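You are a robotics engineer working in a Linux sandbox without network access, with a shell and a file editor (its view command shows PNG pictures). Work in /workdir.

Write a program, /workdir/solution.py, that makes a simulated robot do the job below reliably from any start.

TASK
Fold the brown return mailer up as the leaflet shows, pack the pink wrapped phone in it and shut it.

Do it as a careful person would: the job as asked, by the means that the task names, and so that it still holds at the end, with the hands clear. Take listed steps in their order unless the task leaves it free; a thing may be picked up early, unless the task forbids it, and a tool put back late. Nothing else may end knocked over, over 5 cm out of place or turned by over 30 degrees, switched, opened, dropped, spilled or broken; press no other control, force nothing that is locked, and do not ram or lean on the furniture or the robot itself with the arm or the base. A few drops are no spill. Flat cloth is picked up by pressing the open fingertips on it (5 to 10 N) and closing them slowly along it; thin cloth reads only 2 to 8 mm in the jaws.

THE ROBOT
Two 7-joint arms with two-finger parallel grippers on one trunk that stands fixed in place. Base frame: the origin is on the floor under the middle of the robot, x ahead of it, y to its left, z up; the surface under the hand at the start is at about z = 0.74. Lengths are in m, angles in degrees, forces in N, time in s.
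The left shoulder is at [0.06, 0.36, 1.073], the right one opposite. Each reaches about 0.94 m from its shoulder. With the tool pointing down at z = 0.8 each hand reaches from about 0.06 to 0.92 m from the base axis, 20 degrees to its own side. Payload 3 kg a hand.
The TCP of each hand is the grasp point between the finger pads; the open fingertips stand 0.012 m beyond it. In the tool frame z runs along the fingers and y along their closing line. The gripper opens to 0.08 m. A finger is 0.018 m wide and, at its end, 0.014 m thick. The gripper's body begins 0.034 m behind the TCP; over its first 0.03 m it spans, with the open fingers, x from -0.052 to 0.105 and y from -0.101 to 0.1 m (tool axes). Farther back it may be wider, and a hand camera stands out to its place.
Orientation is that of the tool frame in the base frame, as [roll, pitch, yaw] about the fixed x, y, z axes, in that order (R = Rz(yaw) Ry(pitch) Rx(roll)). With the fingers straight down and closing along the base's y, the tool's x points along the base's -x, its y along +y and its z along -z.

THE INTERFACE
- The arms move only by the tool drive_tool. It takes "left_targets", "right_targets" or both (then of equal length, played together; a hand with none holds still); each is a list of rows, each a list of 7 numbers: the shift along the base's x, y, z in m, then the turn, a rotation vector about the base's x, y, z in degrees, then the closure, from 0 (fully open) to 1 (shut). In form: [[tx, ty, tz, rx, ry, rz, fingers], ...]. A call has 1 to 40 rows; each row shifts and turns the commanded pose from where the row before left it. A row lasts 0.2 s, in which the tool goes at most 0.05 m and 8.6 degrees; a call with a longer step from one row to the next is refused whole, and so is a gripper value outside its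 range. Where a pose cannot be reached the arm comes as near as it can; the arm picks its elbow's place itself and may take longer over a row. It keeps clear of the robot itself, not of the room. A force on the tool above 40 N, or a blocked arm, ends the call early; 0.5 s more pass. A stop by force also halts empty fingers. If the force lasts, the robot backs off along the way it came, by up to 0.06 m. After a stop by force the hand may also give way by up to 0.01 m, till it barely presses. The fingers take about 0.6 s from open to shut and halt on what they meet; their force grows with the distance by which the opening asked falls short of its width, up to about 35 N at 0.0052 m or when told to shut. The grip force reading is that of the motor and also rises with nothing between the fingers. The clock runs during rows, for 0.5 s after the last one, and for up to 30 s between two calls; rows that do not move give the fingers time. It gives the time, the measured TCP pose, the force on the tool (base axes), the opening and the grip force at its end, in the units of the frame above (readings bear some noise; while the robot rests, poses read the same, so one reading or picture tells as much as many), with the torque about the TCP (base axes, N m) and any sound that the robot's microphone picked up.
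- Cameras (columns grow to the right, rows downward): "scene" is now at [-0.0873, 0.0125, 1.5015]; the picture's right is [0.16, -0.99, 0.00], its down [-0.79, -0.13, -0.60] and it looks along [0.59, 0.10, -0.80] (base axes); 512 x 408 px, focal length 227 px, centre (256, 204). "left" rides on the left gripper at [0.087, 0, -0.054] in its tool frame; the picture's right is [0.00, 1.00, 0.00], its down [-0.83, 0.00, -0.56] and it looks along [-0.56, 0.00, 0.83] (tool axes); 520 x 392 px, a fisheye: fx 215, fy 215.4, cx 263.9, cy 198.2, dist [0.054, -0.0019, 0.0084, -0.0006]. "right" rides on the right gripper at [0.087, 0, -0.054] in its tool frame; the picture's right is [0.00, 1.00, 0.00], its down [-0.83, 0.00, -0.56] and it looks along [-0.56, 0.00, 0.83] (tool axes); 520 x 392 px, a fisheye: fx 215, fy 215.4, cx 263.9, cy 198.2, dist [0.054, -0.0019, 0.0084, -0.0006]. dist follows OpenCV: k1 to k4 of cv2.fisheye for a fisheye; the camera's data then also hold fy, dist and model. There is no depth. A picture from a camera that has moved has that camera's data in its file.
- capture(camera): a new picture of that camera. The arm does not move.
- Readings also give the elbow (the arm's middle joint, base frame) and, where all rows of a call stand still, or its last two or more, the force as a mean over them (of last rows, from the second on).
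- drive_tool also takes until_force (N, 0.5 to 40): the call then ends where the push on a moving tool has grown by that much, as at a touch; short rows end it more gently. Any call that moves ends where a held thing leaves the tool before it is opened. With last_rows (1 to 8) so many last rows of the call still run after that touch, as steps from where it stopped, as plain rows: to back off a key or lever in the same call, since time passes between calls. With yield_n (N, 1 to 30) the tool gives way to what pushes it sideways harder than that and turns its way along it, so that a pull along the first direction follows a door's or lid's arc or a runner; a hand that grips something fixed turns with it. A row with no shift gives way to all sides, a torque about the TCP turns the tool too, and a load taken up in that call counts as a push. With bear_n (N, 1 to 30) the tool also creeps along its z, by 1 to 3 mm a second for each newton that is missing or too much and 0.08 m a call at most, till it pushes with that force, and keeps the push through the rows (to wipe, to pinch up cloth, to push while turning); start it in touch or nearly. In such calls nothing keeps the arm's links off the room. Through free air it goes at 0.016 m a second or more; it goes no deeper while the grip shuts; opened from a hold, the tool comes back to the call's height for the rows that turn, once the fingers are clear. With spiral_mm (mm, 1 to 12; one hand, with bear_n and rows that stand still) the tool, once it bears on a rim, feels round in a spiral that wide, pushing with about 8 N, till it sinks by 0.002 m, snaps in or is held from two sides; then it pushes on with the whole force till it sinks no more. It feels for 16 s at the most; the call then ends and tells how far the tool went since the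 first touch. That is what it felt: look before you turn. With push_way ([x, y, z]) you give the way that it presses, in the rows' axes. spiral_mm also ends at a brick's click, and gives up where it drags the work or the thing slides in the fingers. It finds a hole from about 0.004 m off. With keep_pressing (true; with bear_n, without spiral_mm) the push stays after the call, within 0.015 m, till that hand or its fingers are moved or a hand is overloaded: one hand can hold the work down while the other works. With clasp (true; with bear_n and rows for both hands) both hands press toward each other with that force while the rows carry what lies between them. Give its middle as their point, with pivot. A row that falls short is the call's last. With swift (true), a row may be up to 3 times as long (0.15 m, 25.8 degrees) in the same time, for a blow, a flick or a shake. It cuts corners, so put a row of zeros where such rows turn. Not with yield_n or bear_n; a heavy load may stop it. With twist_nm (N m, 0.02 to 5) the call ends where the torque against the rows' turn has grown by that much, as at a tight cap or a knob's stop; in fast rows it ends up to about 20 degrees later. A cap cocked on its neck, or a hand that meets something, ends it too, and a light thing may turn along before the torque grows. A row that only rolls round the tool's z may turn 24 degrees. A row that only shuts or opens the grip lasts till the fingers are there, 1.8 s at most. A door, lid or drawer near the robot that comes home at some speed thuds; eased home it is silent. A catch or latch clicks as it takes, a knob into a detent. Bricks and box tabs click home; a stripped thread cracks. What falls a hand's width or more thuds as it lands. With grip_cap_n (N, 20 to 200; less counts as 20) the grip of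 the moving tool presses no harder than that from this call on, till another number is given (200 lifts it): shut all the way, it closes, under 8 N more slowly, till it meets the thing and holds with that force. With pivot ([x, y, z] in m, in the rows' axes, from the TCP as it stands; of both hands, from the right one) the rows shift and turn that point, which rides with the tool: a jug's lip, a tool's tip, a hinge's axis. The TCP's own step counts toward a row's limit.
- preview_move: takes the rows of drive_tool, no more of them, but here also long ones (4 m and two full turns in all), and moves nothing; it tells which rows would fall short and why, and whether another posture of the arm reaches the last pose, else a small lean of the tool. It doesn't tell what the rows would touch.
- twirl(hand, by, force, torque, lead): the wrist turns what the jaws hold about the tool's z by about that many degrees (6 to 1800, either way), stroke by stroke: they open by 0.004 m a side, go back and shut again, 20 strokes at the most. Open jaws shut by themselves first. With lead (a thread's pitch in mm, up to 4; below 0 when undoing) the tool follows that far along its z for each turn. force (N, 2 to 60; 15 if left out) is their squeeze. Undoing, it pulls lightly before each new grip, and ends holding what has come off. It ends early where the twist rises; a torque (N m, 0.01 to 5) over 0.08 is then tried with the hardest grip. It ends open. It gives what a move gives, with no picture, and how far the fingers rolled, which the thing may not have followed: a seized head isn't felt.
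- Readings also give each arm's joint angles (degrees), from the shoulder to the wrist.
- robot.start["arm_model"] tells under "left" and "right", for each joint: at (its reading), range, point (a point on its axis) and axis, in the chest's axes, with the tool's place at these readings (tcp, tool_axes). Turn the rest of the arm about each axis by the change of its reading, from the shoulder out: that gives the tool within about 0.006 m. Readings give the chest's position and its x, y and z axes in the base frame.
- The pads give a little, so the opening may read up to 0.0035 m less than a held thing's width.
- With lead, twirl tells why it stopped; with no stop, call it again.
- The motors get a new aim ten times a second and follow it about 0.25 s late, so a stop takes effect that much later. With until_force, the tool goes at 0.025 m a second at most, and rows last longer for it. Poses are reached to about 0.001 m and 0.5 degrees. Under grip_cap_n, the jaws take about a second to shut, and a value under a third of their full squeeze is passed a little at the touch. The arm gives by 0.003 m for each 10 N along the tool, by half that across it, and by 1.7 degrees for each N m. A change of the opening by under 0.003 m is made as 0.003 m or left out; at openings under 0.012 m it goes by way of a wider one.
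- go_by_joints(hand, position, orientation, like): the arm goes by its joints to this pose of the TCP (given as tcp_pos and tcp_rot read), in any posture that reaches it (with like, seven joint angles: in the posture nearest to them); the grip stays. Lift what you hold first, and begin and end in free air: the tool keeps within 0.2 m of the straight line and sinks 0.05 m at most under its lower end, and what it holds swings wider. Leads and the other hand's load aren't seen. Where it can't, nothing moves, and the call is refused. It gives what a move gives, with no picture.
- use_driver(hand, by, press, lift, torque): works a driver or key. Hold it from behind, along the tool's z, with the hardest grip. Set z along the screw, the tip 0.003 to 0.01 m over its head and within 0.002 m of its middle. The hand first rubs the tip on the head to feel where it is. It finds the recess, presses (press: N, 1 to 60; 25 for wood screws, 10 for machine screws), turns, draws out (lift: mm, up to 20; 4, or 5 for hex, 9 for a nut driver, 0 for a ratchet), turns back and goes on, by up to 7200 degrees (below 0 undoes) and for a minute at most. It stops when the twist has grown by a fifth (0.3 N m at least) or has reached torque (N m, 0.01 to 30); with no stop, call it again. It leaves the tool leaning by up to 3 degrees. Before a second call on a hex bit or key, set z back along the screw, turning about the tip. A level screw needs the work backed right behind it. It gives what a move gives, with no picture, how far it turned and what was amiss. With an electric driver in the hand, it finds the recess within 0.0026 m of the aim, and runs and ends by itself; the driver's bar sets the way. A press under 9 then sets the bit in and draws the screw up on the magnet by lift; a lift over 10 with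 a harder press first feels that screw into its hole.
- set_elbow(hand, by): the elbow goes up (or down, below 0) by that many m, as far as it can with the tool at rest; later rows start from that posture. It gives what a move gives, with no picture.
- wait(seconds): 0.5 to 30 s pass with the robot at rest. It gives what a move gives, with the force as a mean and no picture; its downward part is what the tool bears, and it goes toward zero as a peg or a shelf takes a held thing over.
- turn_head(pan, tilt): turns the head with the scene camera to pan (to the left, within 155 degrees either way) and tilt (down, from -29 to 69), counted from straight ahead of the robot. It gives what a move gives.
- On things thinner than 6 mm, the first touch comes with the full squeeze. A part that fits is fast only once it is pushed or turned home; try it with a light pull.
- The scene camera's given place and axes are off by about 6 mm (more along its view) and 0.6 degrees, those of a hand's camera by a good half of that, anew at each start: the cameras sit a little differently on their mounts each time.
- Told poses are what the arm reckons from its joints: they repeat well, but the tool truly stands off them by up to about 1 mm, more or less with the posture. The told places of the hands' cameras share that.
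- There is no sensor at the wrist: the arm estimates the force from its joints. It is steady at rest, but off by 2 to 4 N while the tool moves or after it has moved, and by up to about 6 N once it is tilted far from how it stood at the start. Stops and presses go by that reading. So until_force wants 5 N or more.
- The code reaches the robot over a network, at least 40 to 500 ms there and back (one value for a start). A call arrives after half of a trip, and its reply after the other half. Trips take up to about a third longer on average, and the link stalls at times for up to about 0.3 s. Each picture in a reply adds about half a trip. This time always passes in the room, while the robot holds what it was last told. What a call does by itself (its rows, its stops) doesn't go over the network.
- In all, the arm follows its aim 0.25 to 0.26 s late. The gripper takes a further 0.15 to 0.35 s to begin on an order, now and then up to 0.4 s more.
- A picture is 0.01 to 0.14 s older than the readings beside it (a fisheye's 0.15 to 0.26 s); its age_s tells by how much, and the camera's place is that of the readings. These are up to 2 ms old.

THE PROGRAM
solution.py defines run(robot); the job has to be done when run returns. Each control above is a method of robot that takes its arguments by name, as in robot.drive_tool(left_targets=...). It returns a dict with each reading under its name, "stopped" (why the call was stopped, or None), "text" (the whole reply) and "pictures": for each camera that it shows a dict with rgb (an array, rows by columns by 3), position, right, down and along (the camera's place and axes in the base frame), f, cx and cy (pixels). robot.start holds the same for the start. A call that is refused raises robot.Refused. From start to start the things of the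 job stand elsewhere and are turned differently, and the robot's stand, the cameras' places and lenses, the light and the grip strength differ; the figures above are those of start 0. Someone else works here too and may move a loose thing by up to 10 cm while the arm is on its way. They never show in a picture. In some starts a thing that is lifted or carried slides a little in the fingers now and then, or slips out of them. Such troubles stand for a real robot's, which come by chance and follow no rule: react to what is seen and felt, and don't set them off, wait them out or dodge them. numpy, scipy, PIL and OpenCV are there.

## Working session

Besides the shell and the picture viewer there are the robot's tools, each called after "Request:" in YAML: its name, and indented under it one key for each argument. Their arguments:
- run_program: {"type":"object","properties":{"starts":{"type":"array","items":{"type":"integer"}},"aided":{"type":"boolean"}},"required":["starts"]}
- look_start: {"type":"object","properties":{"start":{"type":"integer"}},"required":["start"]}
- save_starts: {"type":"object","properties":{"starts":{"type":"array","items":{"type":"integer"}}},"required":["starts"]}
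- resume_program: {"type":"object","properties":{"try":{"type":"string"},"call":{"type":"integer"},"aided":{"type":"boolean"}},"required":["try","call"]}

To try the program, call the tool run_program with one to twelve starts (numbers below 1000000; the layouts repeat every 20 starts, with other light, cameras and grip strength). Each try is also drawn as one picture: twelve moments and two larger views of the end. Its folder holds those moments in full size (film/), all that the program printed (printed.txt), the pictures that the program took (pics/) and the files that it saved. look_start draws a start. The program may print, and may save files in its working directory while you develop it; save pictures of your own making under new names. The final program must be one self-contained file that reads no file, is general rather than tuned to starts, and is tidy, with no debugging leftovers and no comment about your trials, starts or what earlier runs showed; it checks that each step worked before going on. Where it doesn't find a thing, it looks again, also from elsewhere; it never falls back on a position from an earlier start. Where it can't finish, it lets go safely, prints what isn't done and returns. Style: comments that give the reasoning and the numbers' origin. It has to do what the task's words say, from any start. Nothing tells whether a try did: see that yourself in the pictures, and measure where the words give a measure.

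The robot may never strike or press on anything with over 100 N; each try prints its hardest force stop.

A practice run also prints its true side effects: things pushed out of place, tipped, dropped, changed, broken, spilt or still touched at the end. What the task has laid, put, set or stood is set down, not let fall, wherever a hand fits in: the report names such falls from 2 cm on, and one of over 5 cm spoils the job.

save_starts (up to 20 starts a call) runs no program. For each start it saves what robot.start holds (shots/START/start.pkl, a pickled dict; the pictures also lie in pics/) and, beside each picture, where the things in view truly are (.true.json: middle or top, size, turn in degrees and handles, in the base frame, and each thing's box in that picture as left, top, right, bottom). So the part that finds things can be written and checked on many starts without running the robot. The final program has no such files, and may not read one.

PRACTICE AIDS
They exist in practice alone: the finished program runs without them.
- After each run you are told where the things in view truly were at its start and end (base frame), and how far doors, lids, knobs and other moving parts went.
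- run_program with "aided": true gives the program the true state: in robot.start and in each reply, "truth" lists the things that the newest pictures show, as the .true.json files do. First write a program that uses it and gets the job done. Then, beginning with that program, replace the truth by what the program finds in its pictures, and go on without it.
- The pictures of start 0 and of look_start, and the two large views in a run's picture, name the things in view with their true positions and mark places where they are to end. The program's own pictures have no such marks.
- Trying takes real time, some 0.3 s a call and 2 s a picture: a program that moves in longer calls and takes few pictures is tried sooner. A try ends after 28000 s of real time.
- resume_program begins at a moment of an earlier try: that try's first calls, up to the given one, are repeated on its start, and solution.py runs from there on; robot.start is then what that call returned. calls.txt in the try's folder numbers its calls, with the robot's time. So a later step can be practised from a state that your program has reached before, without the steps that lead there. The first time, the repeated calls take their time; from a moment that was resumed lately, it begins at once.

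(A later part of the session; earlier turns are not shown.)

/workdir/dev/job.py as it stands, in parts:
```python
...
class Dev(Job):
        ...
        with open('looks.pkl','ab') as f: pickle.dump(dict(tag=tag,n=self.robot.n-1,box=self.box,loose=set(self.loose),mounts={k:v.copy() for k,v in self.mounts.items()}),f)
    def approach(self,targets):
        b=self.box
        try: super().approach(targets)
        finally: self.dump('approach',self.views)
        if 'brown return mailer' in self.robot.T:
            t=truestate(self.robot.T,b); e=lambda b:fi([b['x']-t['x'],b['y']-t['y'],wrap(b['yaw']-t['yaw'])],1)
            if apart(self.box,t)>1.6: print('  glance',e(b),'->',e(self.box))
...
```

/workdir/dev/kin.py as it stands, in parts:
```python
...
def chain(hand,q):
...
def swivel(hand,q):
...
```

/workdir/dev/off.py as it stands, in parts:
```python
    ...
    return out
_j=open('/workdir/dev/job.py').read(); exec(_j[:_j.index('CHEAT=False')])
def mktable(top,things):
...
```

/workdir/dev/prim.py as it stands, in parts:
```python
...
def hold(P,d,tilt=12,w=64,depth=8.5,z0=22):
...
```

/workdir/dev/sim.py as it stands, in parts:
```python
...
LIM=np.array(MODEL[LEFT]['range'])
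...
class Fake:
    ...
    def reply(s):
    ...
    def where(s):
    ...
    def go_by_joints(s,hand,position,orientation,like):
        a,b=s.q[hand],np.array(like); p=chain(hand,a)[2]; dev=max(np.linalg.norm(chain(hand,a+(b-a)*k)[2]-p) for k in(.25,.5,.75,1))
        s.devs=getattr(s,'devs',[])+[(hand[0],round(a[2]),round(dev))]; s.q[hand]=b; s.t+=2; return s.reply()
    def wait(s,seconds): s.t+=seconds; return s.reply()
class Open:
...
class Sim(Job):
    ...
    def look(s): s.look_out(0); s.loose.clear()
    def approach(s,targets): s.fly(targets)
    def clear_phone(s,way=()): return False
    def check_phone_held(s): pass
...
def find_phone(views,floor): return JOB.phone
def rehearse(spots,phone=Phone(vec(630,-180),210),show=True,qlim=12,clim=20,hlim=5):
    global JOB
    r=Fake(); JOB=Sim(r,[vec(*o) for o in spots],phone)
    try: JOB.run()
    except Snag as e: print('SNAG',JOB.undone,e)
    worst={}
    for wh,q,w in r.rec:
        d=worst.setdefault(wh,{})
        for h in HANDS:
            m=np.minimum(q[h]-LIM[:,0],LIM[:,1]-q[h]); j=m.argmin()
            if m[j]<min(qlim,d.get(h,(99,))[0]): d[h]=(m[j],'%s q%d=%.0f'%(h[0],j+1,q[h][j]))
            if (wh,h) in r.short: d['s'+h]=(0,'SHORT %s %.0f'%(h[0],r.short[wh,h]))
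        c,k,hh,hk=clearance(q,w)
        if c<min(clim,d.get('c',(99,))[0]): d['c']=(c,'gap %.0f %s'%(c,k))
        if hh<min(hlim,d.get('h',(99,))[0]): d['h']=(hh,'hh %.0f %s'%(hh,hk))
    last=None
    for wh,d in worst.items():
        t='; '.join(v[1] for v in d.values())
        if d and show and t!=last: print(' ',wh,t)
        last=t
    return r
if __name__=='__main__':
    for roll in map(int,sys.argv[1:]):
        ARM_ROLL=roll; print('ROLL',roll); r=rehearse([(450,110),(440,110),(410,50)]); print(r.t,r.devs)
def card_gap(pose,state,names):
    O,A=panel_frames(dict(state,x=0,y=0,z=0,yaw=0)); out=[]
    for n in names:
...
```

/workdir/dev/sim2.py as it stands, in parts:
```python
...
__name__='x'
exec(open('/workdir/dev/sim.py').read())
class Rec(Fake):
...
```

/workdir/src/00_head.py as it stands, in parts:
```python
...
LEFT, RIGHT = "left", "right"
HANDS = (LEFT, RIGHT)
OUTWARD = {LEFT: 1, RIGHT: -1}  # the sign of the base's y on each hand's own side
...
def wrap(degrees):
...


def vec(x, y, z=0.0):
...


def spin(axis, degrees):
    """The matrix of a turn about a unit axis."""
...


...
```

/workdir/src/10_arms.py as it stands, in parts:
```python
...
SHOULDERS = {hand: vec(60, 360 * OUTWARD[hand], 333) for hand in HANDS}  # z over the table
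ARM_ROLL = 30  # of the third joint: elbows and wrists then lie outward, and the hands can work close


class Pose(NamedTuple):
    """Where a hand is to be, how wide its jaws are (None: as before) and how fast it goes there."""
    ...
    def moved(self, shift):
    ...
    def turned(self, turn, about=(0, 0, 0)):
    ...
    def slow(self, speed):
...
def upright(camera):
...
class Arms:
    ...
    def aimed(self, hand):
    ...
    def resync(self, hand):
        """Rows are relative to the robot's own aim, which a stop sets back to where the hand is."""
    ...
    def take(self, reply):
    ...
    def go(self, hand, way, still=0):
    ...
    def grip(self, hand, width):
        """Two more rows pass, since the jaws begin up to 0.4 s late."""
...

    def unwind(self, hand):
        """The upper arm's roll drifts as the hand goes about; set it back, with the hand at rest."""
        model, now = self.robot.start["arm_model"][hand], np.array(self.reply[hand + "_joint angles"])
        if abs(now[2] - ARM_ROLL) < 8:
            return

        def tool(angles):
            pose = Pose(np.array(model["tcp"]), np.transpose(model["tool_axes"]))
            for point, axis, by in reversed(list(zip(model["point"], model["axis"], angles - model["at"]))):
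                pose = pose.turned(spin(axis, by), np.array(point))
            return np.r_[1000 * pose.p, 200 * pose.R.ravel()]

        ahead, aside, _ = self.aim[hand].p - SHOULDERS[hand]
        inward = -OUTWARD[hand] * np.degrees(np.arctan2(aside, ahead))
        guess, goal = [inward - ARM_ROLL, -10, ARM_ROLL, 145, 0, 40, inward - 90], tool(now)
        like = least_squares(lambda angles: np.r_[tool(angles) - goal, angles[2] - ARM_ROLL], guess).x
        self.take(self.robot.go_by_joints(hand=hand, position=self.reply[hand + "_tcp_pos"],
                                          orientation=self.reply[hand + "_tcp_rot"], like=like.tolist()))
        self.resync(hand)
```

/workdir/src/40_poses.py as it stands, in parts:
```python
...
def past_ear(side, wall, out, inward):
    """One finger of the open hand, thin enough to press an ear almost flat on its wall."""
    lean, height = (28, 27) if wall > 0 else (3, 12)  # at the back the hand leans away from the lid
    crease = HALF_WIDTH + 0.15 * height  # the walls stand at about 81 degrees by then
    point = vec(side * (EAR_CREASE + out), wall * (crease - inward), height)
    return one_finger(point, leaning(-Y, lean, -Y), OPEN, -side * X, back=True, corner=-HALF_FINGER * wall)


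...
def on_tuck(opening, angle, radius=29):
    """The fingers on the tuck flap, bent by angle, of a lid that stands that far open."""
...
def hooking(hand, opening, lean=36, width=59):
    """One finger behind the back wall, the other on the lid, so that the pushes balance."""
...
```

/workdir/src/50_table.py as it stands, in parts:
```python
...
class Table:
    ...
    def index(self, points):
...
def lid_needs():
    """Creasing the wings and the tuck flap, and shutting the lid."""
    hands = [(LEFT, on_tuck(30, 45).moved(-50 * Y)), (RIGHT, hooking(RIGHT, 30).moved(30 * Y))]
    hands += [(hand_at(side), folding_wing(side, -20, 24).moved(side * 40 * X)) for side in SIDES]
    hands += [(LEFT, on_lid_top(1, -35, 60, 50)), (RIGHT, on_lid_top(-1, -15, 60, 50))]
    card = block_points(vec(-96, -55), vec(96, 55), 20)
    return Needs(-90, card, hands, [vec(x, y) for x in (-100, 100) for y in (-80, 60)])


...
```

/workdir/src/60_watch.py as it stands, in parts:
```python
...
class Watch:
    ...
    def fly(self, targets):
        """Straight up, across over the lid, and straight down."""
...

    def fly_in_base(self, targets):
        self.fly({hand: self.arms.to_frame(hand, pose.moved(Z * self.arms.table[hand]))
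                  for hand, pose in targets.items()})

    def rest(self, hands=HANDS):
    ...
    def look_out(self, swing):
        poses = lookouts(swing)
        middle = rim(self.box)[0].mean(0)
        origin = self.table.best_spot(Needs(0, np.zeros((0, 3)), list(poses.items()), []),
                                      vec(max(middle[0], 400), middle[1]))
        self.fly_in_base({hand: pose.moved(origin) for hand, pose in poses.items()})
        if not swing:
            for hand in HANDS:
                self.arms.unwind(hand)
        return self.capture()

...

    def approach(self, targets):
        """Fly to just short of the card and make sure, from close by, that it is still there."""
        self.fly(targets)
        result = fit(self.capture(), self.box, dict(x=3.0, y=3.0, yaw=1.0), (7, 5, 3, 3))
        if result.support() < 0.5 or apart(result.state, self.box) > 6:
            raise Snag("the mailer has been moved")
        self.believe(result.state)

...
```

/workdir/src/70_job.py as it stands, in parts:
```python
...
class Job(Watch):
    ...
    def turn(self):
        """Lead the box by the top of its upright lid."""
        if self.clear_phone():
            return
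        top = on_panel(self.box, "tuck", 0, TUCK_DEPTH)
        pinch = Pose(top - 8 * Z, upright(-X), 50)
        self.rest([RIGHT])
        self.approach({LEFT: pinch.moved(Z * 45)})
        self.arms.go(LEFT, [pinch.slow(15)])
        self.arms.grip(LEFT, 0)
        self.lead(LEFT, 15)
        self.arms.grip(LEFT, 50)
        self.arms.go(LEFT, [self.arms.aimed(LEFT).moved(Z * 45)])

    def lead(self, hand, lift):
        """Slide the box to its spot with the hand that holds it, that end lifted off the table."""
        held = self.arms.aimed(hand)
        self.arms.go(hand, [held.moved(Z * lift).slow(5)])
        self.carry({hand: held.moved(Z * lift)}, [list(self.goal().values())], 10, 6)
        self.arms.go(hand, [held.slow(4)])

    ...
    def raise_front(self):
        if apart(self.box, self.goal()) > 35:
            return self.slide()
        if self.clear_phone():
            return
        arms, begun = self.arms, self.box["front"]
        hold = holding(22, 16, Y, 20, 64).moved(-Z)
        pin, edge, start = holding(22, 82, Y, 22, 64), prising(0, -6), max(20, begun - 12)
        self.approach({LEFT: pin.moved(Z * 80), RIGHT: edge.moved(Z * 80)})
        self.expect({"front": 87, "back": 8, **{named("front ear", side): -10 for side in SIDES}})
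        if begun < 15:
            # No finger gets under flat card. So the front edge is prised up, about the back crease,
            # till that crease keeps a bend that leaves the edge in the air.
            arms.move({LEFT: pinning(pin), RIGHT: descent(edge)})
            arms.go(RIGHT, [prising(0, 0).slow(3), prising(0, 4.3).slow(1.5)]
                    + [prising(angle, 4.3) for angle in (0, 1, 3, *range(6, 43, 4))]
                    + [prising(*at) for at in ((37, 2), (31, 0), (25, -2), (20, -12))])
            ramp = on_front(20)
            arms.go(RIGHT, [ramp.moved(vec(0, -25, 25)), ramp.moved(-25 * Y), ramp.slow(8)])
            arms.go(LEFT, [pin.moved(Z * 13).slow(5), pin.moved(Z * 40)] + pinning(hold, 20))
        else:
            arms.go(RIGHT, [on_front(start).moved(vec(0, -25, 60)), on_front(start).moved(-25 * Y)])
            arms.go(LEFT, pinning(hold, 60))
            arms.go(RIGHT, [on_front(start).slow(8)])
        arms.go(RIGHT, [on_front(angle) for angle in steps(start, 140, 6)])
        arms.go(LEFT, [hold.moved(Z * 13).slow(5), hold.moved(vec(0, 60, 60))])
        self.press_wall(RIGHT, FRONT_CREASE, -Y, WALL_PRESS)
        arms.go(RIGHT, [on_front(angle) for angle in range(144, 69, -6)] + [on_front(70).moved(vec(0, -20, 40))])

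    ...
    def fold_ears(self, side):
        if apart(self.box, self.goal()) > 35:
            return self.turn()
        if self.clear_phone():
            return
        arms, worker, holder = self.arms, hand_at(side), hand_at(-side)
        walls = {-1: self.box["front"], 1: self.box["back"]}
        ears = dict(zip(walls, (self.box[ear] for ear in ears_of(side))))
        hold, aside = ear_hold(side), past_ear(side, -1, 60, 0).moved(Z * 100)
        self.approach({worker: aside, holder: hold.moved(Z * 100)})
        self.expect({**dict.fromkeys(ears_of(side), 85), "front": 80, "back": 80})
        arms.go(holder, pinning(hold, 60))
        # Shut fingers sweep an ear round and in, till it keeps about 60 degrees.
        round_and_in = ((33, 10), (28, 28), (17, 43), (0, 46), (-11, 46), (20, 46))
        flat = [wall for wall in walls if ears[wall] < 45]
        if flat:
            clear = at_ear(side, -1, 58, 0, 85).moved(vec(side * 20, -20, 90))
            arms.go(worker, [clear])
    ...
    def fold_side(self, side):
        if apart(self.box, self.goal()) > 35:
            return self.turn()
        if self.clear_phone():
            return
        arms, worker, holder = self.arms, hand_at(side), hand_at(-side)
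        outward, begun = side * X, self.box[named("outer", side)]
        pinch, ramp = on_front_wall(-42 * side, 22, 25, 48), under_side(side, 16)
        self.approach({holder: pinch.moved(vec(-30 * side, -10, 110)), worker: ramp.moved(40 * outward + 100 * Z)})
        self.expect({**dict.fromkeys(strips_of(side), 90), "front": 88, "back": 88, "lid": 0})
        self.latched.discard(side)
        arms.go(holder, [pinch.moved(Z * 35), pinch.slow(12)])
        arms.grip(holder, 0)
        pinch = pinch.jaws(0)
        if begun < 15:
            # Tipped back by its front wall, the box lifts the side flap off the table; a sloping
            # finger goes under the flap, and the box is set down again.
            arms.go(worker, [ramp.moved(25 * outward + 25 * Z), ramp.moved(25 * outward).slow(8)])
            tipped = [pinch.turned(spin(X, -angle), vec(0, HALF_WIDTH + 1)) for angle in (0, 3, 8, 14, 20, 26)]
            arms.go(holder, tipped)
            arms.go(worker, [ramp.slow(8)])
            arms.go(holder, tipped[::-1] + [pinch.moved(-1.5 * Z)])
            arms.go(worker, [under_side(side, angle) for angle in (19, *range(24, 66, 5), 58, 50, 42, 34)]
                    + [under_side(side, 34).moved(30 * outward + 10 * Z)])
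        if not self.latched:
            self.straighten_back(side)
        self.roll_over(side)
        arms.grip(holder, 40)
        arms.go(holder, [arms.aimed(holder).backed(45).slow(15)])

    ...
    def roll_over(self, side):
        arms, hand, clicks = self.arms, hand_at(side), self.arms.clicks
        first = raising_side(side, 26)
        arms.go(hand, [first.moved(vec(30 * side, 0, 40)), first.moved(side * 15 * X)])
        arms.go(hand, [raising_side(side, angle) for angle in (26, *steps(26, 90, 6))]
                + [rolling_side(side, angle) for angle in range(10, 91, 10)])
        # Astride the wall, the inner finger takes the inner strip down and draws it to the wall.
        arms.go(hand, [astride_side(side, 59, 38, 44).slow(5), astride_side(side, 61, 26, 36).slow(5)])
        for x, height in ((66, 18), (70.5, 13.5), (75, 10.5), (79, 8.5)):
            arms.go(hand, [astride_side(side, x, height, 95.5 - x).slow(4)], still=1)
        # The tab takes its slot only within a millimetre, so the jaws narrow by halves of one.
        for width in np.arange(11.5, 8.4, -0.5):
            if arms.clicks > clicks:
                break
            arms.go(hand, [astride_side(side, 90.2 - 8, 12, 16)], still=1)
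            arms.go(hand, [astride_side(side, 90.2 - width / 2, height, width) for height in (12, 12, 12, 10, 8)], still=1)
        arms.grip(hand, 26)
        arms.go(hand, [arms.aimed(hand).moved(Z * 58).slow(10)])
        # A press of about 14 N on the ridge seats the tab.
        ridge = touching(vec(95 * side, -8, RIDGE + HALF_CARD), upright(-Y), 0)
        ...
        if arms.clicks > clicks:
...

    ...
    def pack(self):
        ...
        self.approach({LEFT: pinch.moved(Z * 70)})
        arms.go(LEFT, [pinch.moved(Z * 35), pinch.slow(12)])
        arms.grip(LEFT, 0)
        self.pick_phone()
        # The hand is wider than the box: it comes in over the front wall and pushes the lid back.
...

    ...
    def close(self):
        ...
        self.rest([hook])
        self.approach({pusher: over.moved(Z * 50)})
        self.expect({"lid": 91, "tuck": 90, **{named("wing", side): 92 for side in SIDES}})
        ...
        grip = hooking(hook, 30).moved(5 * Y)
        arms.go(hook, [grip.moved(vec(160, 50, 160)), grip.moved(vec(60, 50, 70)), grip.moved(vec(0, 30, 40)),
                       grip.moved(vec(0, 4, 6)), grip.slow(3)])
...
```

Request:
run_program:
  starts: [17]
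  aided: true

```text
start 17: the program ran to its end; ended at 67 s after 38 calls; force stops 0; side effects: none; picture: runs/093_start17/film.png
truly, at the start (base frame, m): brown return mailer middle [0.426, 0.065, 0.741], turned -17.0 degrees; pink wrapped phone middle [0.539, -0.114, 0.751], turned 156.0 degrees; brown return mailer inside top [0.427, 0.068, 0.743], turned -17.0 degrees; red front shell middle [0.564, -0.318, 0.751], turned -90.0 degrees; white keypad middle [0.424, -0.318, 0.756], turned -90.0 degrees; brown return mailer right front ear middle [0.512, -0.038, 0.741], turned to -0.0 degrees (shut 90.0, open 0.0); green keypad board middle [0.564, -0.403, 0.754], turned -90.0 degrees; small display middle [0.424, -0.403, 0.755], turned -90.0 degrees; large parts board middle [0.507, -0.403, 0.746], turned -90.0 degrees; brown return mailer front wall middle [0.405, -0.006, 0.741], turned to 0.0 degrees (shut 90.0, open 0.0); brown return mailer tuck flap middle [0.49, 0.27, 0.741], turned to -0.0 degrees (shut 90.0, open 0.0); brown return mailer right inner wall middle [0.586, 0.016, 0.741], turned to 0.0 degrees (shut 90.0, open 0.0); brown return mailer right wall top middle [0.562, 0.023, 0.741], turned to 0.0 degrees (shut 90.0, open 0.0); brown return mailer lid middle [0.469, 0.205, 0.741], turned to -0.0 degrees (shut 90.0, open 0.0); brown return mailer right outer wall middle [0.537, 0.03, 0.741], turned to -0.0 degrees (shut 90.0, open 0.0); brown return mailer left lid wing middle [0.376, 0.235, 0.741], turned to 0.0 degrees (shut 90.0, open 0.0)
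truly, at the end (base frame, m): brown return mailer middle [0.426, 0.065, 0.741], turned -17.0 degrees; pink wrapped phone middle [0.539, -0.114, 0.751], turned 156.0 degrees; brown return mailer inside top [0.427, 0.068, 0.743], turned -17.0 degrees; small display middle [0.424, -0.403, 0.755], turned -90.0 degrees; white keypad middle [0.424, -0.318, 0.756], turned -90.0 degrees; flat phone cell middle [0.424, -0.488, 0.756], turned -90.0 degrees; large parts board middle [0.507, -0.403, 0.746], turned -90.0 degrees; green keypad board middle [0.564, -0.403, 0.754], turned -90.0 degrees; brown return mailer tuck flap middle [0.49, 0.27, 0.741], turned to -0.0 degrees (shut 90.0, open 0.0); red front shell middle [0.564, -0.318, 0.751], turned -90.0 degrees; red back shell middle [0.564, -0.488, 0.758], turned -90.0 degrees; brown return mailer left lid wing middle [0.376, 0.235, 0.741], turned to 0.0 degrees (shut 90.0, open 0.0); brown return mailer lid middle [0.469, 0.205, 0.741], turned to -0.0 degrees (shut 90.0, open 0.0); brown return mailer left back ear middle [0.341, 0.167, 0.741], turned to 0.0 degrees (shut 90.0, open 0.0); brown return mailer right lid wing middle [0.563, 0.177, 0.741], turned to 0.0 degrees (shut 90.0, open 0.0); brown return mailer back wall middle [0.448, 0.135, 0.741], turned to -0.0 degrees (shut 90.0, open 0.0)
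truly, parts that move: brown return mailer right front ear turns from 90 (shut) to 0 (open) degrees: -0 at the start, -0 to -0 on the way, -0 at the end; brown return mailer front wall turns from 90 (shut) to 0 (open) degrees: 0 at the start, 0 to 0 on the way, 0 at the end; brown return mailer tuck flap turns from 90 (shut) to 0 (open) degrees: -0 at the start, -0 to -0 on the way, -0 at the end; brown return mailer right inner wall turns from 90 (shut) to 0 (open) degrees: 0 at the start, 0 to 0 on the way, 0 at the end; brown return mailer right wall top turns from 90 (shut) to 0 (open) degrees: 0 at the start, 0 to 0 on the way, 0 at the end; brown return mailer lid turns from 90 (shut) to 0 (open) degrees: -0 at the start, -0 to -0 on the way, -0 at the end; brown return mailer right outer wall turns from 90 (shut) to 0 (open) degrees: -0 at the start, -0 to -0 on the way, -0 at the end; brown return mailer left lid wing turns from 90 (shut) to 0 (open) degrees: 0 at the start, 0 to 0 on the way, 0 at the end
left | sw-7 q3=-37 | sw-23 q3=-66 d0.3 t1.5 | sw-7 q3=-37 d1.0 t1.5 | sw-23 q3=-66 d0.8 t1.5 | sw-8 q3=-38 d0.8 t1.6
left | sw-1 q3=-8 | sw-22 q3=-65 d0.5 t2.1 | sw-4 q3=-25 d0.7 t1.8 | sw-22 q3=-65 d0.8 t1.8 | sw-4 q3=-23 d0.5 t1.8
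left | sw2 q3=10 | sw24 q3=66 d0.7 t2.1 | sw8 q3=39 d1.0 t1.5 | sw23 q3=66 d0.6 t1.5 | sw8 q3=38 d0.6 t1.5
right | sw-7 q3=-37 | sw-23 q3=-66 d0.5 t1.6 | sw-8 q3=-38 d0.7 t1.5 | sw-23 q3=-66 d1.1 t1.5 | sw-7 q3=-38 d1.1 t1.5
right | sw-1 q3=-9 | sw-24 q3=-67 d0.7 t2.2 | sw-10 q3=-46 d0.5 t1.4 | sw-24 q3=-67 d0.8 t1.4 | sw-10 q3=-46 d0.4 t1.3
right | sw2 q3=10 | sw23 q3=66 d0.4 t2.1 | sw7 q3=38 d0.4 t1.6 | sw23 q3=66 d0.6 t1.5 | sw7 q3=38 d0.4 t1.5
```

```bash
cd /workdir; python3 - <<'E'
s=open('src/10_arms.py').read()
a=s.index('    def unwind(self, hand):')
s=s[:a]+'''    def set_posture(self, hand, roll):
        """Give the upper arm that roll, with the hand at rest high up and its camera outward.

        The robot moves its joints as little as it can, so the posture drifts from job to job.
        """
        model, now = self.robot.start["arm_model"][hand], np.array(self.reply[hand + "_joint angles"])

        def tool(angles):
            pose = Pose(np.array(model["tcp"]), np.transpose(model["tool_axes"]))
            for point, axis, by in reversed(list(zip(model["point"], model["axis"], angles - model["at"]))):
                pose = pose.turned(spin(axis, by), np.array(point))
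            return np.r_[1000 * pose.p, 200 * pose.R.ravel()]

        ahead, aside, _ = self.aim[hand].p - SHOULDERS[hand]
        inward = -OUTWARD[hand] * np.degrees(np.arctan2(aside, ahead))
        guess, goal = [inward - roll, -10, roll, 145, 0, 40, inward - 90], tool(now)
        like = least_squares(lambda angles: np.r_[tool(angles) - goal, angles[2] - roll], guess).x
        if np.abs(like - now).max() > 8:
            self.take(self.robot.go_by_joints(hand=hand, position=self.reply[hand + "_tcp_pos"],
                                              orientation=self.reply[hand + "_tcp_rot"], like=like.tolist()))
            self.resync(hand)

    def spread(self, hand):
        """The wrist bulges 125 mm toward the other arm; with the elbow lower it turns away."""
        self.take(self.robot.set_elbow(hand=hand, by=-0.035))


'''
s=s.replace("ARM_ROLL = 30  # of the third joint: elbows and wrists then lie outward, and the hands can work close\n",
"""# Rolls of the upper arm. With the elbow out the hands can work close together; with it in, the
# last joint stays in its range where a hand leans toward the robot.
ELBOW_OUT, ELBOW_IN = 25, -15
""")
open('src/10_arms.py','w').write(s)
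s=open('src/60_watch.py').read()
s=s.replace("""        if not swing:
            for hand in HANDS:
                self.arms.unwind(hand)
""","")
s=s.replace('''    def approach(self, targets):
        """Fly to just short of the card and make sure, from close by, that it is still there."""
''','''    def approach(self, targets, elbow_in=None):
        """Fly to just short of the card and make sure, from close by, that it is still there."""
        for hand in HANDS:
            self.arms.set_posture(hand, ELBOW_IN if hand == elbow_in else ELBOW_OUT)
''')
open('src/60_watch.py','w').write(s)
s=open('src/40_poses.py').read().replace("(28, 27) if wall > 0","(16, 27) if wall > 0"); open('src/40_poses.py','w').write(s)
s=open('src/50_table.py').read().replace("[(LEFT, on_tuck(30, 45).moved(-50 * Y)), (RIGHT, hooking(RIGHT, 30).moved(30 * Y))]","[(RIGHT, on_tuck(30, 45).moved(-50 * Y)), (LEFT, hooking(LEFT, 30).moved(30 * Y))]"); open('src/50_table.py','w').write(s)
s=open('src/70_job.py').read()
s=s.replace("""        self.approach({LEFT: pin.moved(Z * 80), RIGHT: edge.moved(Z * 80)})
""","""        self.approach({LEFT: pin.moved(Z * 60), RIGHT: edge.moved(Z * 60)})
        arms.spread(LEFT)
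""")
s=s.replace("self.approach({worker: aside, holder: hold.moved(Z * 100)})","self.approach({worker: aside, holder: hold.moved(Z * 100)}, elbow_in=worker)")
s=s.replace("""        arms.go(holder, [pinch.moved(Z * 35), pinch.slow(12)])
        arms.grip(holder, 0)
""","""        arms.go(holder, [pinch.moved(Z * 35), pinch.slow(12)])
        arms.spread(holder)
        arms.grip(holder, 0)
""")
s=s.replace("""        arms.go(hand, [first.moved(vec(30 * side, 0, 40)), first.moved(side * 15 * X)])
""","""        arms.go(hand, [first.moved(vec(30 * side, 0, 40)), first.moved(side * 15 * X)])
        arms.spread(hand)
""")
s=s.replace("""        arms.go(LEFT, [pinch.moved(Z * 35), pinch.slow(12)])
""","""        arms.go(LEFT, [pinch.moved(Z * 35), pinch.slow(12)])
        arms.spread(LEFT)
""")
s=s.replace("self.approach({pusher: over.moved(Z * 50)})","self.approach({pusher: over.moved(Z * 50)}, elbow_in=pusher)")
s=s.replace("grip.moved(vec(160, 50, 160)), grip.moved(vec(60, 50, 70))","grip.moved(vec(-160, 50, 160)), grip.moved(vec(-60, 50, 70))")
open('src/70_job.py','w').write(s)
s=open('dev/sim.py').read()
s=s.replace("    def approach(s,targets): s.fly(targets)\n","""    def approach(s,targets,elbow_in=None):
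        for h in HANDS: s.arms.set_posture(h,ELBOW_IN if h==elbow_in else ELBOW_OUT)
        s.fly(targets)
""")
s=s.replace("    def wait(s,seconds)","""    def set_elbow(s,hand,by):
        q=s.q[hand]; P,_,p,R=chain(hand,q); sw=swivel(hand,q); sw0=sw; z=P[3][2]+1000*by
        for _ in range(30):
            sw+=3*np.sign(sw0)
            def res(q): _,_,pc,Rc=chain(hand,q); return np.r_[pc-p,200*(Rc-R).ravel(),3*wrap(swivel(hand,q)-sw)]
            o=least_squares(res,q,bounds=(LIM+[.5,-.5]).T,max_nfev=20)
            if o.cost>1: break
            q=o.x
            if chain(hand,q)[0][3][2]<z: break
        s.devs=getattr(s,'devs',[])+['%s:sw%d>%d'%(hand[0],sw0,sw)]; s.q[hand]=q; s.t+=2; return s.reply()
    def wait(s,seconds)""").replace("[(hand[0],round(a[2]),round(dev))]","['%s%d/%d'%(hand[0],a[2],dev)]*int(dev>40)")
a=s.index("if __name__")
s=s[:a]+'''if __name__=='__main__':
    for a in sys.argv[2:]: exec(a)
    for sp in eval(sys.argv[1]):
        print(sp); r=rehearse(sp); print('t%.0f'%r.t,*r.devs)
'''
s=s.replace("clim=20,hlim=5","clim=15,hlim=3").replace("qlim=12","qlim=6")
open('dev/sim.py','w').write(s)
s=open('dev/job.py').read().replace("def approach(self,targets):","def approach(self,targets,**kw):").replace("super().approach(targets)","super().approach(targets,**kw)"); open('dev/job.py','w').write(s)
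E
grep -n "hook" dev/e56.py dev/e55.py | head -8 | cut -c1-260; export OMP_NUM_THREADS=1;  python3 dev/sim.py "[[(450,110),(450,80),(420,100)]]"
```

```text
dev/e56.py:3:    h0=hook(30,5,0); q0=pulltuck(lam,gap=10)
dev/e56.py:8:    b.go(left=[off(h0,[-60,50,70]),off(h0,[0,30,40]),off(h0,[0,4,6]),(*h0,3)]); b.rep('hook'); jt(b)
dev/e56.py:12:    b.go(right=[off(pulltuck(60),[0,-12,8]),T(45,32)],left=[(*hook(30,0,-1.5),2)]); b.rep('over')
dev/e56.py:16:        b.go(left=[(*hook(th,0,-2),2)],right=[(*tuckpush(y,z,28),2)]); b.rep('th%d'%th)
dev/e56.py:20:        b.go(left=[(*hook(a,0,-2.5,t,w),3)]); b.rep('l%d'%a)
dev/e56.py:21:    b.go(left=[(*hook(0,0,-4.5,12,72),2)]); b.rep('home'); b.cap('right')
dev/e56.py:22:    b.go(left=[(*hook(0,3,10,12,72),3),hook(0,3,100,12,72)]); b.rep('free'); b.last=b.r.wait(seconds=10); b.cap('scene'); b.rep('end')
[(450, 110), (450, 80), (420, 100)]
  look_out:1193 l q4=169
  raise_front:1538 gap 13 L3
  raise_front:1539 gap 9 L3
  raise_back:1560 r q7=115
  raise_back:1563 r q7=118
  press_wall:1549<raise_back:1569 r q7=115
  straighten_back:1649<fold_side:1637 gap 2 L0
  roll_over:1658<fold_side:1638 gap 12 L3
  roll_over:1661<fold_side:1638 gap 11 L3
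  lay_phone:1474<pack:1699 gap 9 R3
  pack:1700 gap 10 R3
  pack:1704 l q4=168
  close:1757 hh 2 1.2
t521 l:sw9>27 l112/142 r81/60 l111/118 r-87/93 l-78/124 l:sw11>29 r:sw6>24 r91/110 r:sw17>20 l:sw2>23 l102/151 l:sw7>28
```

```bash
cd /workdir; python3 - <<'E'
s=open('src/10_arms.py').read()
s=s.replace('''        self.take(self.robot.set_elbow(hand=hand, by=-0.035))
''','''        self.take(self.robot.set_elbow(hand=hand, by=-0.035))

    def gather(self, hand):
        """An arm that is drawn back with its elbow to one side would wind its shoulder up."""
        if abs(self.reply[hand + "_joint angles"][2]) > 40:
            self.take(self.robot.set_elbow(hand=hand, by=0.2))
''')
open('src/10_arms.py','w').write(s)
s=open('src/60_watch.py').read()
s=s.replace('''    def fly_in_base(self, targets):
''','''    def fly_in_base(self, targets):
        for hand in targets:
            self.arms.gather(hand)
''')
open('src/60_watch.py','w').write(s)
s=open('src/70_job.py').read()
a=s.index('        pinch = Pose(top - 8 * Z, upright(-X), 50)'); b=s.index('    def lead(')
s=s[:a]+'''        pinch = Pose(top - 8 * Z, upright(X), 50)
        self.rest([LEFT])
        self.approach({RIGHT: pinch.moved(Z * 45)})
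        self.arms.go(RIGHT, [pinch.slow(15)])
        self.arms.grip(RIGHT, 0)
        self.lead(RIGHT, 15)
        self.arms.grip(RIGHT, 50)
        self.arms.go(RIGHT, [self.arms.aimed(RIGHT).moved(Z * 45)])

'''+s[b:]
open('src/70_job.py','w').write(s)
s=open('dev/sim.py').read()
s=s.replace("sw+=3*np.sign(sw0)\n","sw+=3*np.sign(sw0)*-np.sign(by)\n            if by>0 and abs(sw)<5: break\n").replace("if chain(hand,q)[0][3][2]<z: break","if by<0 and chain(hand,q)[0][3][2]<z: break").replace("['%s:sw%d>%d'%(hand[0],sw0,sw)]","['%s:sw%d>%d'%(hand[0],sw0,sw)]*int(by<0)").replace("['%s%d/%d'%(hand[0],a[2],dev)]","['%s%d/%d(%s)'%(hand[0],a[2],dev,s.where())]")
open('dev/sim.py','w').write(s)
E
export OMP_NUM_THREADS=1;  python3 dev/sim.py "[[(450,110),(450,80),(420,100)],[(420,150),(430,130),(410,140)]]" > tmp/o1.txt & python3 dev/sim.py "[[(480,50),(500,30),(450,50)],[(600,150),(600,150),(560,170)]]" > tmp/o2.txt; wait; cat tmp/o1.txt tmp/o2.txt
```

```text
[(450, 110), (450, 80), (420, 100)]
  look_out:1200 l q4=171
  raise_front:1545 gap 13 L3
  raise_front:1546 gap 9 L3
  raise_back:1567 r q7=115
  raise_back:1570 r q7=118
  press_wall:1556<raise_back:1576 r q7=115
  fold_ears:1593 l q3=163
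  fold_ears:1612 l q3=162
  straighten_back:1656<fold_side:1644 gap 2 L0
  roll_over:1665<fold_side:1645 gap 12 L3
  roll_over:1668<fold_side:1645 gap 11 L3
  lay_phone:1481<pack:1706 gap 9 R3
  pack:1707 gap 10 R3
  pack:1711 l q4=168
  close:1764 hh 2 1.2
t537 l:sw9>27 r81/60(raise_back:1567) r-87/93(fold_ears:1591) l-78/124(fold_side:1626) l:sw11>29 r:sw6>24 r:sw17>20 l:sw2>23 l104/141(pack:1696) l:sw7>28
[(420, 150), (430, 130), (410, 140)]
  look_out:1200 SHORT l 19; l q4=173
  raise_front:1545 gap 13 L3
  raise_front:1546 gap 9 L3
  raise_back:1567 r q7=114
  raise_back:1570 r q7=118
  press_wall:1556<raise_back:1576 r q7=116
  fold_ears:1591 l q4=171
  fold_ears:1593 l q3=163
  fold_ears:1607 l q3=163; gap 15 L0
  fold_ears:1609 l q3=163; gap -1 L0
  fold_ears:1612 l q3=162
  fold_side:1638 SHORT l 105; l q6=-32
  fold_side:1639 l q6=-32
  fold_side:1641 l q7=-208
  straighten_back:1656<fold_side:1644 l q7=-208; gap 11 L0
  straighten_back:1658<fold_side:1644 l q7=-208
  roll_over:1665<fold_side:1645 l q7=-208; gap 12 R3
  roll_over:1668<fold_side:1645 l q7=-208; gap 11 R3
  roll_over:1677<fold_side:1645 l q7=-208
  roll_over:1678<fold_side:1645 l q7=-208; gap 11 L0
  roll_over:1681<fold_side:1645 l q7=-208
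  roll_over:1683<fold_side:1645 l q7=-208; gap 12 L0
  fold_side:1646 l q7=-208
  fold_side:1647 l q7=-205
  lay_phone:1481<pack:1706 gap 12 R3
  pack:1707 gap 12 L0
  pack:1711 l q1=-163
  close:1764 hh 2 1.2
t541 l:sw7>25 r80/60(raise_back:1567) r-90/68(fold_ears:1591) l-73/95(fold_side:1626) l:sw8>29 r:sw6>24 l73/70(fold_side:1626) r:sw15>18 l:sw2>23 l120/136(pack:1696) l:sw5>29 l162/132(fold_wing:1719)
[(480, 50), (500, 30), (450, 50)]
  look_out:1200 l q3=163
  raise_front:1545 gap 13 L3
  raise_front:1546 gap 9 L3
  raise_back:1567 r q7=117
  raise_back:1570 r q7=118
  raise_back:1574 r q7=117
  press_wall:1556<raise_back:1576 r q7=114
  roll_over:1665<fold_side:1645 gap 12 L3
  roll_over:1668<fold_side:1645 gap 11 L3
  lay_phone:1477<pack:1706 gap 2 R3
  pack:1707 gap -13 R3
  close:1764 hh 2 1.2
t535 l:sw11>26 l:sw16>22 r:sw5>26 r:sw17>26 l:sw2>26 l:sw13>34 l162/76(fold_wing:1719)
[(600, 150), (600, 150), (560, 170)]
Trying again to fold the lid's wings: a hand cannot reach its place
Trying again to fold the lid's wings: a hand cannot reach its place
Trying again to fold the lid's wings: a hand cannot reach its place
Trying again to fold the lid's wings: a hand cannot reach its place
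SNAG fold the lid's wings it does not work after several tries
  raise_front:1545 gap 13 L3
  raise_front:1546 gap 9 L3
  straighten_back:1656<fold_side:1644 SHORT r 178; r q4=7
  straighten_back:1658<fold_side:1644 SHORT r 99; r q4=7
  roll_over:1663<fold_side:1645 r q4=7; SHORT r 58
  roll_over:1665<fold_side:1645 r q2=94; SHORT r 104; gap 12 R3
  roll_over:1668<fold_side:1645 r q2=96; gap 11 R3
  roll_over:1670<fold_side:1645 r q2=97; gap 11 R3
  roll_over:1677<fold_side:1645 r q2=97
  roll_over:1678<fold_side:1645 r q2=96
  roll_over:1681<fold_side:1645 r q2=93
  roll_over:1682<fold_side:1645 r q2=95
  lay_phone:1479<pack:1706 gap 15 R0
  fold_wing:1719 SHORT r 44
  let_go:1405 SHORT r 19
t533 l:sw14>32 l:sw15>30 r:sw-84>-120 r:sw17>35 l:sw0>27 l:sw16>31
```

```bash
cd /workdir; ls; wc -l src/*.py; cat src/00_head.py src/10_arms.py
```

```text
__pycache__
dev
mk.sh
pics
rs.sh
runs
shots
solution.py
src
start0
tmp
   59 src/00_head.py
  221 src/10_arms.py
  160 src/20_card.py
  301 src/30_sight.py
  196 src/40_poses.py
  195 src/50_table.py
  200 src/60_watch.py
  448 src/70_job.py
    9 src/90_run.py
 1789 total
"""Fold the return mailer as its leaflet shows, pack the phone in it and shut it.

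Order of work: slide the flat blank to a free spot, raise the front and back walls, turn the
blank to face the robot, fold the four ears in, roll both side walls over into their slots, lay
the phone in, crease the lid's wings and tuck flap, and shut the lid.

Lengths are in mm, angles in degrees, forces in N. Most poses are given in the box frame: its
origin lies on the table under the middle of the base panel, x runs along the long side, y toward
the lid, z up. Side +1 is the end at +x, side -1 the other.
"""
from itertools import zip_longest
from typing import NamedTuple

import cv2
import numpy as np
from scipy import ndimage
from scipy.optimize import least_squares
from scipy.spatial.transform import Rotation

LEFT, RIGHT = "left", "right"
HANDS = (LEFT, RIGHT)
OUTWARD = {LEFT: 1, RIGHT: -1}  # the sign of the base's y on each hand's own side
X, Y, Z = np.eye(3)


class Snag(Exception):
    """A step did not go as it should."""


class OutOfReach(Snag):
    """An arm came only near a pose."""


def sin(degrees):
    return np.sin(np.radians(degrees))


def cos(degrees):
    return np.cos(np.radians(degrees))


def wrap(degrees):
    return (degrees + 180) % 360 - 180


def vec(x, y, z=0.0):
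    return np.array([x, y, z], float)


def spin(axis, degrees):
    """The matrix of a turn about a unit axis."""
    return Rotation.from_rotvec(np.asarray(axis, float) * degrees, degrees=True).as_matrix()


def steps(first, last, most):
    """Even values from just after first up to last, no more than most apart."""
    return np.linspace(first, last, max(1, int(np.ceil(abs(last - first) / most))) + 1)[1:]


# ---------------------------------------------------------------------------------------------
# The arms
# ---------------------------------------------------------------------------------------------

TIP = 12.4  # the fingertips stand this far beyond the TCP
HALF_FINGER = 9.0  # half of a finger's width, along the tool's x
FINGER = 14.0  # a finger's thickness, along the closing line
PAD_GIVE = 0.3  # by how much fingertips and card yield to a light touch
OPEN = 80.0
FAST = 45.0  # mm a row; the robot allows 50
TURN = 8.0  # degrees a row; the robot allows 8.6
SHOULDERS = {hand: vec(60, 360 * OUTWARD[hand], 333) for hand in HANDS}  # z over the table
# Rolls of the upper arm. With the elbow out the hands can work close together; with it in, the
# last joint stays in its range where a hand leans toward the robot.
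ELBOW_OUT, ELBOW_IN = 25, -15


class Pose(NamedTuple):
    """Where a hand is to be, how wide its jaws are (None: as before) and how fast it goes there."""

    p: np.ndarray
    R: np.ndarray
    w: float = None
    speed: float = FAST

    def moved(self, shift):
        return self._replace(p=self.p + shift)

    def at_least(self, height):
        return self.moved(Z * max(height - self.p[2], 0))

    def backed(self, distance):
        """Drawn back along the fingers."""
        return self.moved(-distance * self.R[:, 2])

    def turned(self, turn, about=(0, 0, 0)):
        return self._replace(p=about + turn @ (self.p - about), R=turn @ self.R)

    def jaws(self, width):
        return self._replace(w=width)

    def slow(self, speed):
        return self._replace(speed=speed)


class Leg(NamedTuple):
    step: np.ndarray
    count: int
    end: Pose


def leaning(toward, degrees, camera):
    """A hand whose wrist leans that far toward a level direction, its camera on the given side."""
    z = -Z * cos(degrees) - np.asarray(toward) * sin(degrees)
    x = camera - z * (camera @ z)
    x = x / np.linalg.norm(x)
    return np.column_stack([x, np.cross(z, x), z])


def upright(camera):
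    return leaning(X, 0, camera)


def touching(point, R, width, corner=0.0):
    """The pose whose fingertips are at point; corner picks their edge along the tool's x."""
    return Pose(point - R @ (corner, 0, TIP), R, width)


def descent(pose, height=22):
    """Down to a pose on the table or the card: the last 7 mm slowly, as the arm lags its aim."""
    return [pose.moved(Z * height).slow(25), pose.moved(Z * 7).slow(8), pose.slow(2)]


class Arms:
    """Moves the hands through poses that are given in the current frame."""

    def __init__(self, robot):
        self.robot = robot
        self.reply = robot.start
        self.clicks = 0
        self.table = {hand: 740.0 for hand in HANDS}  # as each arm reckons it; set by touch
        self.set_frame(0, 0, 0)
        self.aim = {}
        for hand in HANDS:
            self.aim[hand] = self.reading(hand)

    def set_frame(self, x, y, yaw):
        self.origin, self.axes = vec(x, y), spin(Z, yaw)

    def to_base(self, hand, pose):
        return pose.turned(self.axes).moved(self.origin + Z * self.table[hand])

    def to_frame(self, hand, pose):
        return pose.moved(-self.origin - Z * self.table[hand]).turned(self.axes.T)

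    def reading(self, hand):
        R = Rotation.from_euler("xyz", self.reply[hand + "_tcp_rot"], degrees=True).as_matrix()
        return Pose(np.multiply(self.reply[hand + "_tcp_pos"], 1000), R, self.width(hand))

    def aimed(self, hand):
        return self.to_frame(hand, self.aim[hand]).slow(FAST)

    def actual(self, hand):
        return self.to_frame(hand, self.reading(hand))

    def width(self, hand):
        return 1000 * self.reply[hand + "_gripper_width"]

    def force(self, hand):
        return self.axes.T @ self.reply[hand + "_ft_force"]

    def miss(self, hand):
        """How far the hand is from its aim; a degree counts as 2 mm."""
        reading, aim = self.reading(hand), self.aim[hand]
        return max(np.linalg.norm(reading.p - aim.p), 2 * np.degrees(Rotation.from_matrix(reading.R @ aim.R.T).magnitude()))

    def resync(self, hand):
        """Rows are relative to the robot's own aim, which a stop sets back to where the hand is."""
        self.aim[hand] = self.reading(hand).jaws(self.aim[hand].w)

    def legs(self, hand, way):
        """For each pose of a way: the step to it as a row would give it, and the rows that it takes."""
        legs, last = [], self.aim[hand]
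        for pose in way:
            pose = self.to_base(hand, pose.jaws(last.w) if pose.w is None else pose)
            shift = pose.p - last.p
            turn = Rotation.from_matrix(pose.R @ last.R.T).as_rotvec(degrees=True)
            count = max(np.linalg.norm(shift) / pose.speed, np.linalg.norm(turn) / TURN)
            legs.append(Leg(np.r_[shift / 1000, turn], max(1, int(np.ceil(count - 1e-6))), pose))
            last = pose
        return legs

    def move(self, ways, still=0):
        """Play a list of poses for each hand named, pose for pose in step; then stand still."""
        legs = {hand: self.legs(hand, way) for hand, way in ways.items()}
        counts = [max(leg.count for leg in pair if leg) for pair in zip_longest(*legs.values())]
        rows = {}
        for hand, own in legs.items():
            rows[hand] = [[*(leg.step / count).tolist(), float(np.clip(1 - leg.end.w / OPEN, 0, 1))]
                          for leg, count in zip(own, counts) for _ in range(count)]
            rows[hand] += [[0.0] * 6 + rows[hand][-1][6:]] * (sum(counts) + still - len(rows[hand]))
        ends = {hand: own[-1].end for hand, own in legs.items()}
        for first in range(0, sum(counts) + still, 40):
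            self.take(self.robot.drive_tool(
                **{hand + "_targets": own[first:first + 40] for hand, own in rows.items()}))
            if self.reply["stopped"] or "out of reach" in self.reply["text"]:
                return self.cut_short(ways, ends, still)
        self.aim.update(ends)

    def cut_short(self, ways, ends, still):
        for hand in ways:
            self.aim[hand] = self.reading(hand).jaws(ends[hand].w)
        why = self.reply["stopped"]
        if not why:
            raise OutOfReach("a pose is out of reach")
        # Card that gives way between closing jaws is reported as lost, though nothing was held.
        if "left the tool" not in why or max(np.linalg.norm(ends[hand].p - self.aim[hand].p) for hand in ways) > 15:
            raise Snag(why)
        self.move({hand: [way[-1].slow(5)] for hand, way in ways.items()}, still)

    def reach(self, ways):
        """A move that ends in free air, where the hands have to arrive within 2.5 mm."""
        for _ in range(3):
            try:
                self.move(ways, still=2)
            except OutOfReach:
                ways = {hand: way[-2:] for hand, way in ways.items()}
                continue
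            ways = {hand: way[-1:] for hand, way in ways.items() if self.miss(hand) > 2.5}
            if not ways:
                return
            for hand in ways:
                self.resync(hand)
        raise Snag("a hand cannot reach its place")

    def take(self, reply):
        self.reply = reply
        self.clicks += "click" in reply["text"]

    def go(self, hand, way, still=0):
        self.move({hand: way}, still)

    def grip(self, hand, width):
        """Two more rows pass, since the jaws begin up to 0.4 s late."""
        self.go(hand, [self.aimed(hand).jaws(width)], still=2)

    def wait(self, seconds):
        self.take(self.robot.wait(seconds=seconds))

    def set_posture(self, hand, roll):
        """Give the upper arm that roll, with the hand at rest high up and its camera outward.

        The robot moves its joints as little as it can, so the posture drifts from job to job.
        """
        model, now = self.robot.start["arm_model"][hand], np.array(self.reply[hand + "_joint angles"])

        def tool(angles):
            pose = Pose(np.array(model["tcp"]), np.transpose(model["tool_axes"]))
            for point, axis, by in reversed(list(zip(model["point"], model["axis"], angles - model["at"]))):
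                pose = pose.turned(spin(axis, by), np.array(point))
            return np.r_[1000 * pose.p, 200 * pose.R.ravel()]

        ahead, aside, _ = self.aim[hand].p - SHOULDERS[hand]
        inward = -OUTWARD[hand] * np.degrees(np.arctan2(aside, ahead))
        guess, goal = [inward - roll, -10, roll, 145, 0, 40, inward - 90], tool(now)
        like = least_squares(lambda angles: np.r_[tool(angles) - goal, angles[2] - roll], guess).x
        if np.abs(like - now).max() > 8:
            self.take(self.robot.go_by_joints(hand=hand, position=self.reply[hand + "_tcp_pos"],
                                              orientation=self.reply[hand + "_tcp_rot"], like=like.tolist()))
            self.resync(hand)

    def spread(self, hand):
        """The wrist bulges 125 mm toward the other arm; with the elbow lower it turns away."""
        self.take(self.robot.set_elbow(hand=hand, by=-0.035))

    def gather(self, hand):
        """An arm that is drawn back with its elbow to one side would wind its shoulder up."""
        if abs(self.reply[hand + "_joint angles"][2]) > 40:
            self.take(self.robot.set_elbow(hand=hand, by=0.2))
```

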